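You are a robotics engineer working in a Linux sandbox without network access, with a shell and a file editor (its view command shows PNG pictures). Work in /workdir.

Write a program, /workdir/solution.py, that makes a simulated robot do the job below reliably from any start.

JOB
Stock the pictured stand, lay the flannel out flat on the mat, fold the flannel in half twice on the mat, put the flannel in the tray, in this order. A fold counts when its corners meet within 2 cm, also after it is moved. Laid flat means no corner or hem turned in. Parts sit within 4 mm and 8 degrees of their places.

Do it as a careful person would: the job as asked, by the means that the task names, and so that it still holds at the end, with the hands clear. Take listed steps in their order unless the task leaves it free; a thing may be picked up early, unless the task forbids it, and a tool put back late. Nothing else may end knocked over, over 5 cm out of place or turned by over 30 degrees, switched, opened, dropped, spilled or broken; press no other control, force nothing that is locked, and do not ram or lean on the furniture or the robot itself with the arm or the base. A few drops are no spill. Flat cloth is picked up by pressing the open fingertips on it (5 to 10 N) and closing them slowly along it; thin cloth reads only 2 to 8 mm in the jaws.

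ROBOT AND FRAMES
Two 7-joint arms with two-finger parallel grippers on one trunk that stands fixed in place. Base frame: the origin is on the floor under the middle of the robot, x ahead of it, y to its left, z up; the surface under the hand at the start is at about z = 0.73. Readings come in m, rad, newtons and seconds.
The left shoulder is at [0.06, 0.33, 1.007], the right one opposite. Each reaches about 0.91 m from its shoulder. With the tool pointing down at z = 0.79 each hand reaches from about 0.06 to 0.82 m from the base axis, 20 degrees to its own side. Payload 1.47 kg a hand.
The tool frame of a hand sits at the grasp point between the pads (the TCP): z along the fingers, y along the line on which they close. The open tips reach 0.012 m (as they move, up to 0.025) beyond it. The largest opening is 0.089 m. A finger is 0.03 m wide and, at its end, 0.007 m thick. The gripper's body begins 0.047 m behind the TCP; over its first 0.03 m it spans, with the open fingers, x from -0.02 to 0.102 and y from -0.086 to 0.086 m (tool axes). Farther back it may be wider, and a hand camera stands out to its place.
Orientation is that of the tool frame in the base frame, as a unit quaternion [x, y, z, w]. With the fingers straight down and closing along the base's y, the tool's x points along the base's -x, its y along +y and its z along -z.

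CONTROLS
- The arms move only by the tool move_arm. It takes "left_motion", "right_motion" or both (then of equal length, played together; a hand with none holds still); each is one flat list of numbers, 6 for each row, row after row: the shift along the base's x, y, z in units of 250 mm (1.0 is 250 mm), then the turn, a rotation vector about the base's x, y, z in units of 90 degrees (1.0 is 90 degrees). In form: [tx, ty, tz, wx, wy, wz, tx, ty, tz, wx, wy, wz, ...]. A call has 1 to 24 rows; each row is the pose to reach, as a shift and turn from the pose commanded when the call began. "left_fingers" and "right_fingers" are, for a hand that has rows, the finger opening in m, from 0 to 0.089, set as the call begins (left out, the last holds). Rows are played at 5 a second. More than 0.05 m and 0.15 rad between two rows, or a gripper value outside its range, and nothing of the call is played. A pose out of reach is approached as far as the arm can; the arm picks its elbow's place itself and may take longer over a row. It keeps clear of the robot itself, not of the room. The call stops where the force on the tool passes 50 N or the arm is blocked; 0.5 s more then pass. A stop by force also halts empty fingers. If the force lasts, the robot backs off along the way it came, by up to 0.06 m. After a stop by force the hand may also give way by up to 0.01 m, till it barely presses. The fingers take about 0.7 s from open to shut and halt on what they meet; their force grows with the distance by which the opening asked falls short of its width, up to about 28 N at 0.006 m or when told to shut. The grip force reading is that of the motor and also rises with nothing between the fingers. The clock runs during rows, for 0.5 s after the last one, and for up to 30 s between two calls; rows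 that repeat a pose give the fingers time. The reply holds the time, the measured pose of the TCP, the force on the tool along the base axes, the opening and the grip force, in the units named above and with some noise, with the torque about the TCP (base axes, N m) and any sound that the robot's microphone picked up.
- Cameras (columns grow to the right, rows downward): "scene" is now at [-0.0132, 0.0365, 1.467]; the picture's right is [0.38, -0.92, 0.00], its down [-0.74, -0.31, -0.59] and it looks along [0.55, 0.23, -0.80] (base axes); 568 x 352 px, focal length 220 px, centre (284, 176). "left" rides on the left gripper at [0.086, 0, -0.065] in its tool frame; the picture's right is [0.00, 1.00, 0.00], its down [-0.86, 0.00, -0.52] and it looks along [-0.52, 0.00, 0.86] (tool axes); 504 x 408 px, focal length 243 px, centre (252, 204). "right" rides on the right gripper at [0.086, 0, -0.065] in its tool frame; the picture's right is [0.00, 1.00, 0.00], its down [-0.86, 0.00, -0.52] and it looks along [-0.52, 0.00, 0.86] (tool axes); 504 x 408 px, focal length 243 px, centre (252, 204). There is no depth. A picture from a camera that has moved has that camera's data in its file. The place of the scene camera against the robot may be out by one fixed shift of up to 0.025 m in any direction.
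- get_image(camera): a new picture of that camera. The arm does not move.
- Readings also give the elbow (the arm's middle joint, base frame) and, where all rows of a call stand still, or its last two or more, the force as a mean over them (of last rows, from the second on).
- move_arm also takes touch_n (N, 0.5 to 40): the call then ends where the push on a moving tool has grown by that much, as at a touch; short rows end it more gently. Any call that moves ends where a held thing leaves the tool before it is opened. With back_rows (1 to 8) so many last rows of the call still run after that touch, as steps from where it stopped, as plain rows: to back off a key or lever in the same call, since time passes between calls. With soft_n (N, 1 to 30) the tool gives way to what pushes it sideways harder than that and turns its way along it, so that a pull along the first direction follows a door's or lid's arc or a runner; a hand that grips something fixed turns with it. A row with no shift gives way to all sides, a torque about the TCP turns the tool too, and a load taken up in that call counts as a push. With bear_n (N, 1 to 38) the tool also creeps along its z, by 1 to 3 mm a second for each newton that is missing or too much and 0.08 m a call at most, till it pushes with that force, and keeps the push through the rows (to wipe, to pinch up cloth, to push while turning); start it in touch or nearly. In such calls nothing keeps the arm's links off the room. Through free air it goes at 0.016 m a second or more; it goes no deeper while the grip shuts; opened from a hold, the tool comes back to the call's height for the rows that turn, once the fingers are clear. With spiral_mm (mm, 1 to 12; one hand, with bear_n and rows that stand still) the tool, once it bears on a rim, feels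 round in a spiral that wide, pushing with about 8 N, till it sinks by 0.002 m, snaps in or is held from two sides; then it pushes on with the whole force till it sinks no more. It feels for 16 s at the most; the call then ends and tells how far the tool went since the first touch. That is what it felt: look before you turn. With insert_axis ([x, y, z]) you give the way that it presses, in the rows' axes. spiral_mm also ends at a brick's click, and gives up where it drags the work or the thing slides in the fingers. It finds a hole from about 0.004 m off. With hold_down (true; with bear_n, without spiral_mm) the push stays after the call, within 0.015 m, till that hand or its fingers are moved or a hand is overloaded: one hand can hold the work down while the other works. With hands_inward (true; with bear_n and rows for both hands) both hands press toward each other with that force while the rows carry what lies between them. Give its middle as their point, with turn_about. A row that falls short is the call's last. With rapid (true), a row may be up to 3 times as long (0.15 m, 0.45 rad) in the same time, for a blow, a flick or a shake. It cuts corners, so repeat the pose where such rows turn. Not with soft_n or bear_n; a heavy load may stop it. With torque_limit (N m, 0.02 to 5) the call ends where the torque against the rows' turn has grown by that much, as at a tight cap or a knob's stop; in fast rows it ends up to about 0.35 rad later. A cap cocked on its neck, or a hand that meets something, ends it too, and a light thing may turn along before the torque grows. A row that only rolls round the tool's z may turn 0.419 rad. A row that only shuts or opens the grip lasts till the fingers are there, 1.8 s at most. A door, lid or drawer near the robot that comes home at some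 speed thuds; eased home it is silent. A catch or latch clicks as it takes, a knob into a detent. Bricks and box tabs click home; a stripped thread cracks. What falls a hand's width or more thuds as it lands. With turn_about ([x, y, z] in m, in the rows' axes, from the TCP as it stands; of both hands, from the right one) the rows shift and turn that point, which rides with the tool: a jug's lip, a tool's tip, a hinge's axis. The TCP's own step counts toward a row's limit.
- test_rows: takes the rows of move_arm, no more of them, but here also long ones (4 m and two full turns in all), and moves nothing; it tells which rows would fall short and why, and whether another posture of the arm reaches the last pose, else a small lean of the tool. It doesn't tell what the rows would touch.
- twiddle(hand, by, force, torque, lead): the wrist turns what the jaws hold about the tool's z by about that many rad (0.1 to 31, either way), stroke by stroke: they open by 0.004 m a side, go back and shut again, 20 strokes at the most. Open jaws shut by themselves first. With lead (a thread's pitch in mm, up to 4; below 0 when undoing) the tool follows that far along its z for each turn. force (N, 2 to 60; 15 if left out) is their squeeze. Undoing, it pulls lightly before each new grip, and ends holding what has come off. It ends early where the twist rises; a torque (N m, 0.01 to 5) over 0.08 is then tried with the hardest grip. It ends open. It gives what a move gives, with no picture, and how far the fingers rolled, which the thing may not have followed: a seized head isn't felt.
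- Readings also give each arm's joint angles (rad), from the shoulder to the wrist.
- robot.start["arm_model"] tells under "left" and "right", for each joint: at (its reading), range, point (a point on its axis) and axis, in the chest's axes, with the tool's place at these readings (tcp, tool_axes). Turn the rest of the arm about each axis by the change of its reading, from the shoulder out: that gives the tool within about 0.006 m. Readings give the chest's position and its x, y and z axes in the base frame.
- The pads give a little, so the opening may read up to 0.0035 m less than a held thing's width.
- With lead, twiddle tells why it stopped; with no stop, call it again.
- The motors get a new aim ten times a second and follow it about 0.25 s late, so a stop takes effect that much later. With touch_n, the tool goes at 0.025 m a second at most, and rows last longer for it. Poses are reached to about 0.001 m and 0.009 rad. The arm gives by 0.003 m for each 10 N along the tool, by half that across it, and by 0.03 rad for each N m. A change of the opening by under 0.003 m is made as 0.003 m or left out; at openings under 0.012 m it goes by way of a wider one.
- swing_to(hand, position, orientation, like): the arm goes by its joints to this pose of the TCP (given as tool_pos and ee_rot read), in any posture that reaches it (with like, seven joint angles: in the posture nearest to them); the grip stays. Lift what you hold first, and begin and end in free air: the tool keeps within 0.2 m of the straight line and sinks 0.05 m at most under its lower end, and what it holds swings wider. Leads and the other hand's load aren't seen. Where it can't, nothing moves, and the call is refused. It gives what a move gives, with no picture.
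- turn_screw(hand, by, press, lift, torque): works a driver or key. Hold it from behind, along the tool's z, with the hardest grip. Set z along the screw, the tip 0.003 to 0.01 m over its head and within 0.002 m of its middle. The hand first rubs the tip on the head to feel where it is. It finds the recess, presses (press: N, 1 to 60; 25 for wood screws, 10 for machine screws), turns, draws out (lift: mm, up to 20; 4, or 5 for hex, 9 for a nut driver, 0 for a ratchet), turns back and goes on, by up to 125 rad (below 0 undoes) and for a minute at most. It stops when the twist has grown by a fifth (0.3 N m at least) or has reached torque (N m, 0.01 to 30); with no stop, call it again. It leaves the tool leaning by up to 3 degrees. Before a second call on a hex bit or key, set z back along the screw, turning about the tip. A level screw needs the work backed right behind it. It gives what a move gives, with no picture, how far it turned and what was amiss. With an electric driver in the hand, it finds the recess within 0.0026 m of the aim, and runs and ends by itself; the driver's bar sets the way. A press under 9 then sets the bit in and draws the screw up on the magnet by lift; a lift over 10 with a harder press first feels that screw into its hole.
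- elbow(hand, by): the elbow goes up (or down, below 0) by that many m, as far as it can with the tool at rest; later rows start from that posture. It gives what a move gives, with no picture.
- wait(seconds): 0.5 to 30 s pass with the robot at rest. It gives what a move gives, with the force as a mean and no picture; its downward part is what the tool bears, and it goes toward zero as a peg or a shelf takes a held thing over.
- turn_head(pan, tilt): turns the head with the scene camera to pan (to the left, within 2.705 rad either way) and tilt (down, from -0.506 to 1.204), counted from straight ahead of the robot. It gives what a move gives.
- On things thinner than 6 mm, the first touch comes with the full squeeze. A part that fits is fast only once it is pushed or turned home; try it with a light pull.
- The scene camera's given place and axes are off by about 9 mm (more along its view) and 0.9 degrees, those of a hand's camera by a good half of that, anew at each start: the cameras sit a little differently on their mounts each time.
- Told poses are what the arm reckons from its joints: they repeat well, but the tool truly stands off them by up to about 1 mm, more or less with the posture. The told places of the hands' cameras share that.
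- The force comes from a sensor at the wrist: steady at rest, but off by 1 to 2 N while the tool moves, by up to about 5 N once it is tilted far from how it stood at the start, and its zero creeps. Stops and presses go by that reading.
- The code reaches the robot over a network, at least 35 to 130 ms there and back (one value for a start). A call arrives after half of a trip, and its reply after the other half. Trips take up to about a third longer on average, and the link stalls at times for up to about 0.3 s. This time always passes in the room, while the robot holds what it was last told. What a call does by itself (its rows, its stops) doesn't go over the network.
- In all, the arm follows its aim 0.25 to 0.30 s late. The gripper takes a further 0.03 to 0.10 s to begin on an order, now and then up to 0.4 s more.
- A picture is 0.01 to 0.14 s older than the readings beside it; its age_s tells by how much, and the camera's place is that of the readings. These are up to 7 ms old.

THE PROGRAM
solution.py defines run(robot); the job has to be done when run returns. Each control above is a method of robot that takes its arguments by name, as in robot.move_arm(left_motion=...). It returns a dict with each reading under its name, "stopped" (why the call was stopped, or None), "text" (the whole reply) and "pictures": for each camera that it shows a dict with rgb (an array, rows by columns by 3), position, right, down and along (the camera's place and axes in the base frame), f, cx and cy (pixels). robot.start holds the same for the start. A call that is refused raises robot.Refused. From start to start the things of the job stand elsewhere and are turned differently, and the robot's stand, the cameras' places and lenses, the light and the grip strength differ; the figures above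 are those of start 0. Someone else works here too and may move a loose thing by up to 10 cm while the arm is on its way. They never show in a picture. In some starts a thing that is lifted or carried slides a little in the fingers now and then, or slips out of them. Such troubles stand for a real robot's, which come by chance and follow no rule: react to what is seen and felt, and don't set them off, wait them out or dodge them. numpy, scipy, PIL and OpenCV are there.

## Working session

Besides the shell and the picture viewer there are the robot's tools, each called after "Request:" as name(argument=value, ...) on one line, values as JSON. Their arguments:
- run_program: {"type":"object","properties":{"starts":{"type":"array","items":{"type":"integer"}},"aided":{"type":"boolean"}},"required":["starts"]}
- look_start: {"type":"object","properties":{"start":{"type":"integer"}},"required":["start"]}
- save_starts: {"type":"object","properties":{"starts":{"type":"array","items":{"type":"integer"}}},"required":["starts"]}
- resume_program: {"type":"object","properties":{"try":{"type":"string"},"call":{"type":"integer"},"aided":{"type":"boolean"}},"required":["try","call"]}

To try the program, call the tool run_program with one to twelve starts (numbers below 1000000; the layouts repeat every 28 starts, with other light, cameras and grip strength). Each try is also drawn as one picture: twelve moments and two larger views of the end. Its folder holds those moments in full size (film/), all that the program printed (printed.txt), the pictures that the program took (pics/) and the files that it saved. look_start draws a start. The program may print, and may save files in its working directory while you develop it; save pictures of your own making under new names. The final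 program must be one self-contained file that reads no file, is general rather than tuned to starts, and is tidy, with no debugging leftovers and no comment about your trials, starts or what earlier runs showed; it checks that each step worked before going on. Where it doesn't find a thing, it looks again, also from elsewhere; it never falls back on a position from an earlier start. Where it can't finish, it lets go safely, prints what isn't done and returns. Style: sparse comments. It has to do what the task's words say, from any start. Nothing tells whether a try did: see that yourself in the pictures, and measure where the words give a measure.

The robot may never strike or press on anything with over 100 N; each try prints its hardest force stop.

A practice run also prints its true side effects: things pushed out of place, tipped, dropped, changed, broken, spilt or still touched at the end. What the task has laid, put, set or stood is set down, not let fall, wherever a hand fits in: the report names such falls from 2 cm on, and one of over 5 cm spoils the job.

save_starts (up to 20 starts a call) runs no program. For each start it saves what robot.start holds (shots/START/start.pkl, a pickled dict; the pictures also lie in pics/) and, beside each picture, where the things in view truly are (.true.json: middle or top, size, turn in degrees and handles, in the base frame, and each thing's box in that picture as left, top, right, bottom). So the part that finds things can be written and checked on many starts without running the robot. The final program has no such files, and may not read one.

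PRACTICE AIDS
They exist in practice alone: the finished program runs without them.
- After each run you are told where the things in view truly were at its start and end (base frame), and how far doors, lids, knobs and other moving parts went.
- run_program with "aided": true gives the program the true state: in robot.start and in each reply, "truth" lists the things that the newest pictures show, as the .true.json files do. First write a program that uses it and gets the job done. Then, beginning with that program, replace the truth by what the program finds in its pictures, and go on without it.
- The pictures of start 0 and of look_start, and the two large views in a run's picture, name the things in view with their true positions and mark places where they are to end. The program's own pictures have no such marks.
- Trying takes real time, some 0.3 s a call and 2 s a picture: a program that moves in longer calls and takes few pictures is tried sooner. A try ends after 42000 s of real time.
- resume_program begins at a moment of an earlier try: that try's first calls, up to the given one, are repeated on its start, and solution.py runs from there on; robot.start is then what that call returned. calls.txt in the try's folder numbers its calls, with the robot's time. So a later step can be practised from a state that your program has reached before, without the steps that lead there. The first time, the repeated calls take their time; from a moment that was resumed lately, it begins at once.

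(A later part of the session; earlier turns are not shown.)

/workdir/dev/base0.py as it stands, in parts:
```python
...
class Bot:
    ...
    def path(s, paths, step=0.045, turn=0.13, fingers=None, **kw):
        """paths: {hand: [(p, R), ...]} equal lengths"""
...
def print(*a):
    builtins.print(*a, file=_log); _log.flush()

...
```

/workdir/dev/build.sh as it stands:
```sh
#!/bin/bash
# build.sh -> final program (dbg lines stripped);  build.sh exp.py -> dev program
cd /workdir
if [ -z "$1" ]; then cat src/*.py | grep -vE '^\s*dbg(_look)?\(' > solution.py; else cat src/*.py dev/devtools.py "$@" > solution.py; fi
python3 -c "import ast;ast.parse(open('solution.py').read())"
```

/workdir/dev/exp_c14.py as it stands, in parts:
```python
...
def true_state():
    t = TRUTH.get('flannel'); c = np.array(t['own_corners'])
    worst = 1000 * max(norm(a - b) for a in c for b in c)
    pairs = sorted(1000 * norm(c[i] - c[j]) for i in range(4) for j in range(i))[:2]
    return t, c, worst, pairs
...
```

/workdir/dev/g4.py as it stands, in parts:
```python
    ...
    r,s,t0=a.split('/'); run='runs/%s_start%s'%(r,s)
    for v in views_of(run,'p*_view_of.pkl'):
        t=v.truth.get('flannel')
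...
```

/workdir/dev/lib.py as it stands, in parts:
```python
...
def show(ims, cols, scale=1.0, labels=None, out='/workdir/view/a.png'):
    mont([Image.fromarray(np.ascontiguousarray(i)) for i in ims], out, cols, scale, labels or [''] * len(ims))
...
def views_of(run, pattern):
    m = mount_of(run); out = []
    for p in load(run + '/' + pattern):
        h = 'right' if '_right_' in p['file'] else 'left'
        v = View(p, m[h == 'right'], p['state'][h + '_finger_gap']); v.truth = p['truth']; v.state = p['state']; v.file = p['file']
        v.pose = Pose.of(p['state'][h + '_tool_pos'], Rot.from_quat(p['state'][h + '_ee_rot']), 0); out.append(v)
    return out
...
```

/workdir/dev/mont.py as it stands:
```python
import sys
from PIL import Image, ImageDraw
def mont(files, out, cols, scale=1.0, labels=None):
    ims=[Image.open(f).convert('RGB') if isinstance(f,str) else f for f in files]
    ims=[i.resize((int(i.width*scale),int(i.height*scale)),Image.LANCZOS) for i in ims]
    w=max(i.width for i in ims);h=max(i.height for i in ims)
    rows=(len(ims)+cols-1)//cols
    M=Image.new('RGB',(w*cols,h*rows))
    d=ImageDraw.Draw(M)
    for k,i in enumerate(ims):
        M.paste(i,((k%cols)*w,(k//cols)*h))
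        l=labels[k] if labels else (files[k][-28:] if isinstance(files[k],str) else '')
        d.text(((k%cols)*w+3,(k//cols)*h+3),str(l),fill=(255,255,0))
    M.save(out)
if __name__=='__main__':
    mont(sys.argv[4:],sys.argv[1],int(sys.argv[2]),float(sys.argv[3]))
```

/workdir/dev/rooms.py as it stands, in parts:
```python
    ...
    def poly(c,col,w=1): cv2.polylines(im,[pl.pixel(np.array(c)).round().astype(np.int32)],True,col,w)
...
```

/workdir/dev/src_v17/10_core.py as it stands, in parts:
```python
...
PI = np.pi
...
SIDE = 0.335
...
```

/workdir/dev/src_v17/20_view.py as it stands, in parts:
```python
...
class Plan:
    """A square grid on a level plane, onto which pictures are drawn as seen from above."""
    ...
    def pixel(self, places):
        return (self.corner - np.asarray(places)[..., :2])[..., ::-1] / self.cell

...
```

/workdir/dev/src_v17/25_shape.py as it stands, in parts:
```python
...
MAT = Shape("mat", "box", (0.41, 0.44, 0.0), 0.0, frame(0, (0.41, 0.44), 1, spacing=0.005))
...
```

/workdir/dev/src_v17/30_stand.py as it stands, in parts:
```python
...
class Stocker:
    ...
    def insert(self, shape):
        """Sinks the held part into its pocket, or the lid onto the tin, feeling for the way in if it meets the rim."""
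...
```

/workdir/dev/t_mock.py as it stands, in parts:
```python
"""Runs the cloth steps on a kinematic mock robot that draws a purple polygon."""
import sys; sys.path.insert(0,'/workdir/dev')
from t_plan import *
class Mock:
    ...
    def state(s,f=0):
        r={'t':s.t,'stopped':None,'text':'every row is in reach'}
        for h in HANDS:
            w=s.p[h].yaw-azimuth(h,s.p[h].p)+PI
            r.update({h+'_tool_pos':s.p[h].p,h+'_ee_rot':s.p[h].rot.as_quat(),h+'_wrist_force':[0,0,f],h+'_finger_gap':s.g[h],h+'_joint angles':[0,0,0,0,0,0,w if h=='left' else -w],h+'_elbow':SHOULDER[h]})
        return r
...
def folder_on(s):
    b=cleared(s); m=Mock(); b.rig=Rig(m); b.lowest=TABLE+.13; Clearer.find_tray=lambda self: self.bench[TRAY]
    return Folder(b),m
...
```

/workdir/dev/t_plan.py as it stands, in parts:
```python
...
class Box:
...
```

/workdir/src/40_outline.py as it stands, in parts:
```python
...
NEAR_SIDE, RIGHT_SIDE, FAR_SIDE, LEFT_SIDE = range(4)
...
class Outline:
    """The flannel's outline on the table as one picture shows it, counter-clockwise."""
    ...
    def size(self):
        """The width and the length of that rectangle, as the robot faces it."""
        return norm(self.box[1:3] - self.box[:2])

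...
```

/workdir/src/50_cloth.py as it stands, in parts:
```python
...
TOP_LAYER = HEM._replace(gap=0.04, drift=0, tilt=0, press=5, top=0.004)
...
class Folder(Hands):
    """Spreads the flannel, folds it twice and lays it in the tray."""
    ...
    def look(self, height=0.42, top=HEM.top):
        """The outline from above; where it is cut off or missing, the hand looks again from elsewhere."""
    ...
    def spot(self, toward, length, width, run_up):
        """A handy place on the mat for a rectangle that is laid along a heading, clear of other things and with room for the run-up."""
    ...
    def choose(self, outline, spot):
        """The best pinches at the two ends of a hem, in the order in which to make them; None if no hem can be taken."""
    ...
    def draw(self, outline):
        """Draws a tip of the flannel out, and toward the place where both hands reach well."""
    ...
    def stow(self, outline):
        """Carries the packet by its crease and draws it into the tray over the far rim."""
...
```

```bash
cd /workdir && cat dev/lib.py | head -60; cat > dev/t_open.py <<'EOF'
import sys; sys.path.insert(0,'/workdir/dev')
from t_mock import *
from lib import views_of, show
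G=Folder.spot.__globals__; G['dbg']=lambda *a:None
ims,lab=[],[]
for run,t0 in (('083_start593',1269),('083_start599',1072),('083_start601',1576),('083_start589',610),('083_start597',653),('083_start610',826),('083_start592',1437),('083_start590',1256)):
    vs=[v for v in views_of('runs/'+run,'p*_view_of.pkl') if v.picture['by'][1]=='look' or v.picture['by'][1] in('run','_frun')]
    v=min(vs,key=lambda v:abs(v.state['t']-t0)); T=v.truth['flannel']
    f,m=folder_on(int(run[-3:])%28); o=Outline(v,np.array(T['own_corners'])[:,:2].mean(0),.9,.007)
    f.open_sides=[RIGHT_SIDE] if o.size[1]>.22 else [FAR_SIDE,RIGHT_SIDE]; f.doubled=True; f.laid_edge=[np.array([0,0]),np.array([0,1.])]
    ps=f.choose(o,f.spot(PI,SIDE,SIDE,.08))
    pl=Plan(o.middle,.5,.0012,.733); im=pl.draw(v,v.rgb)[0].astype(np.float32); im=np.clip(im*255/np.percentile(im,99.5),0,255).astype(np.uint8).copy()
    for p in ps or []:
        cv2.circle(im,tuple(int(x) for x in pl.pixel(p.held)),5,(255,255,0),2); cv2.putText(im,p.hand[0]+('T' if p.bite is TOP_LAYER else ''),tuple(int(x) for x in pl.pixel(p.held)),0,.6,(0,255,0),2)
    ims.append(im); lab.append('%s %s'%(run[-3:],o.size.round(3)))
show(ims,4,1,lab)
f,m=folder_on(21); m.cloth=.012; G['dbg']=lambda *a:builtins.print(*a) if a[0]=='ease' else None
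m.poly=Box(f.bench[MAT].p[:2]-[.1,.05],0,.17,.17).box; f.place=m.poly.mean(0); o=f.look(); m.log=[]; builtins.print(f.stow(o))
builtins.print([(l[0][0],l[1].tolist(),round(l[2],3)) for l in m.log[-16:]])
EOF
timeout 300 python3 dev/t_open.py 2>&1 | tail -12
```

```text
"""Loads src/*.py into this namespace for offline work."""
import glob, pickle, sys, time
for _f in sorted(glob.glob('/workdir/src/*.py')):
    exec(compile(open(_f).read(), _f, 'exec'))
np.set_printoptions(precision=4, suppress=True, linewidth=200)
from PIL import Image
sys.path.insert(0, '/workdir/dev')
from mont import mont
def load(pattern):
    return [dict(pickle.load(open(f, 'rb')), file=f) for f in sorted(glob.glob(pattern))]
def show(ims, cols, scale=1.0, labels=None, out='/workdir/view/a.png'):
    mont([Image.fromarray(np.ascontiguousarray(i)) for i in ims], out, cols, scale, labels or [''] * len(ims))
NAMES = {'stand': 'polishing stand', 'tin': 'wax tin', 'lid': 'wax tin lid', 'block': 'buffing block', 'rouge': 'rouge bar', 'board': 'polishing board'}
def overlay(view, things, half=60, zoom=3, centre=None, ):
    c = view.project(things[0].p if centre is None else centre).round()
    im = cv2.resize(cv2.getRectSubPix(view.rgb, (2 * half + 1, 2 * half + 1), tuple(c)), None, fx=zoom, fy=zoom, interpolation=cv2.INTER_CUBIC)
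    for t in things:
        for q in t.edges_in(view)[1]:
            q = (q - c + half + .5) * zoom - .5
            cv2.circle(im, (int(round(q[0] * 8)), int(round(q[1] * 8))), 8, (0, 255, 255), -1, cv2.LINE_AA, 3)
    return im
def tilt_deg(t): return np.degrees(np.arccos(np.clip(t.axis[2], -1, 1)))
def yaw_deg(t): return np.degrees(angle_of(t.rot.apply([1, 0, 0])))
def layout(s):
    import json
    T = {}
    for f in glob.glob('/workdir/shots/%d/**/*.true.json' % (s % 28), recursive=True):
        t = json.load(open(f)); t = t if isinstance(t, list) else t.get('things', t)
        T.update({x['name']: x for x in t})
    return T
def against_truth(t): return ""
import re
def mount_of(run):
    t = open(run + '/log.txt').read()
    return [np.array(eval(x)) for x in re.findall(r"array\((\[[^]]*\])\)", t[t.index('wall'):].split('\n')[0])]
def views_of(run, pattern):
    m = mount_of(run); out = []
    for p in load(run + '/' + pattern):
        h = 'right' if '_right_' in p['file'] else 'left'
        v = View(p, m[h == 'right'], p['state'][h + '_finger_gap']); v.truth = p['truth']; v.state = p['state']; v.file = p['file']
        v.pose = Pose.of(p['state'][h + '_tool_pos'], Rot.from_quat(p['state'][h + '_ee_rot']), 0); out.append(v)
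    return out
def true_thing(shape, truth):
    t = truth[NAMES[shape.name]]
    return Thing(shape, t['centre'], turned(np.radians(t['yaw']))), t['tilt']
def cloth_truth(): return ''
def corner_truth(p): return ''
def dbg(*a): pass
def dbg_look(*a): pass
ease left 0.012
ease left 0.012
ease left 0.012
ease right 0.012
ease right 0.012
ease right 0.012
False
[('l', [0.295, 0.218, 0.74], 0.02), ('l', [0.295, 0.218, 0.74], 0.012), ('r', [0.295, 0.073, 0.745], 0.012), ('r', [0.295, 0.073, 0.745], 0.02), ('r', [0.295, 0.073, 0.74], 0.02), ('r', [0.295, 0.073, 0.74], 0.012), ('r', [0.295, 0.073, 0.745], 0.012), ('r', [0.295, 0.073, 0.745], 0.02), ('r', [0.295, 0.073, 0.74], 0.02), ('r', [0.295, 0.073, 0.74], 0.012), ('r', [0.295, 0.073, 0.745], 0.012), ('r', [0.295, 0.073, 0.745], 0.02), ('r', [0.295, 0.073, 0.74], 0.02), ('r', [0.295, 0.073, 0.74], 0.012), ('l', [0.295, 0.218, 0.76], 0.012), ('r', [0.295, 0.073, 0.76], 0.012)]
```

View /workdir/view/a.png

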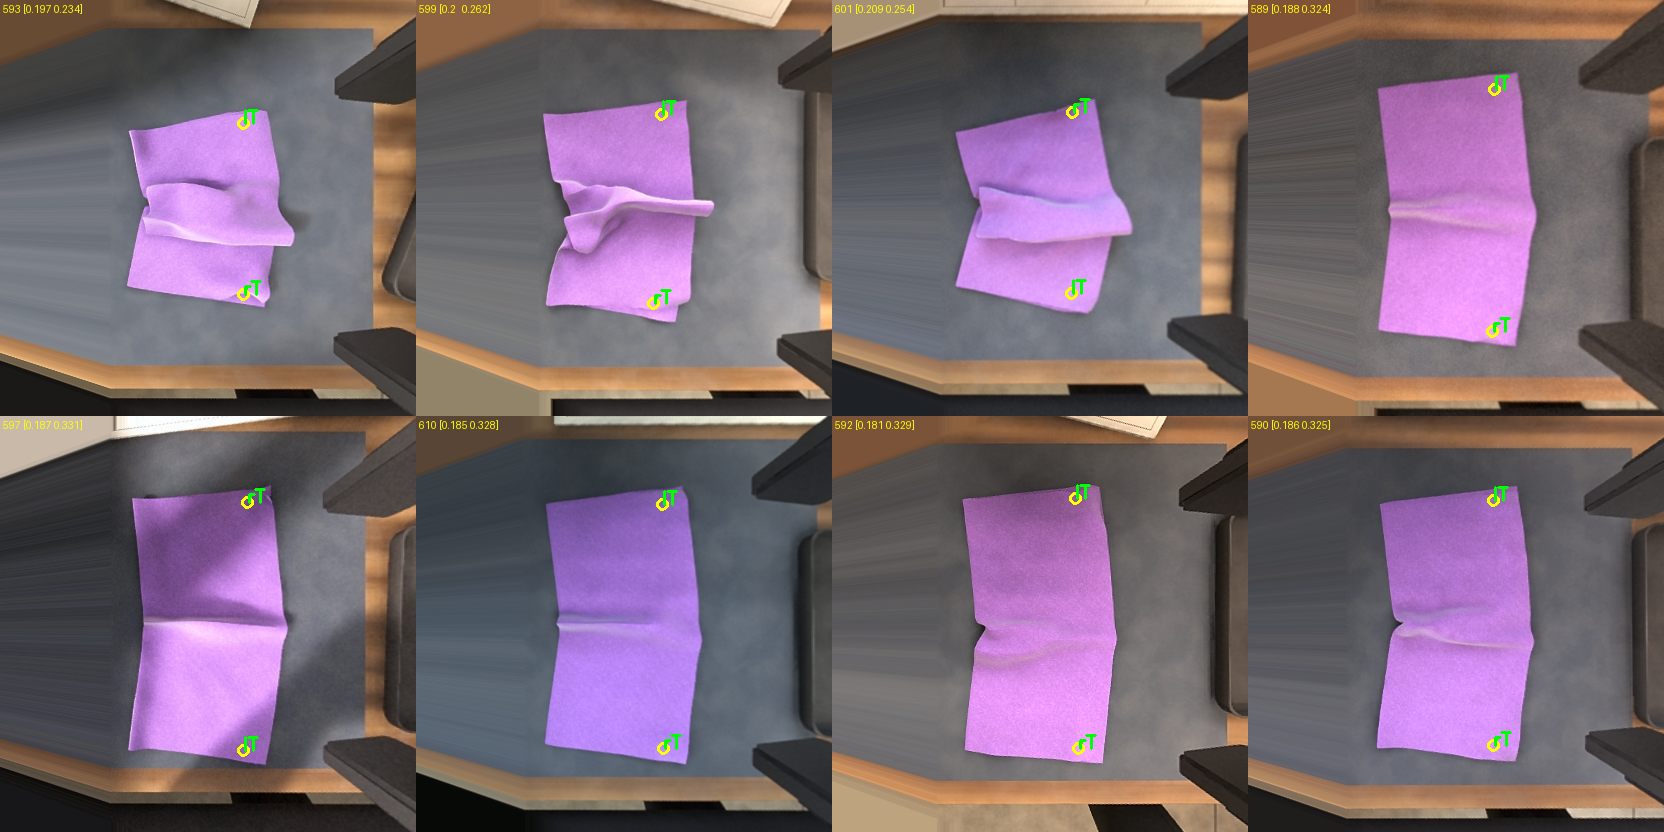

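```bash
cd /workdir && cp -r src dev/src_v18 && dev/build.sh dev/exp_c14.py
```

```text
(no output)
```

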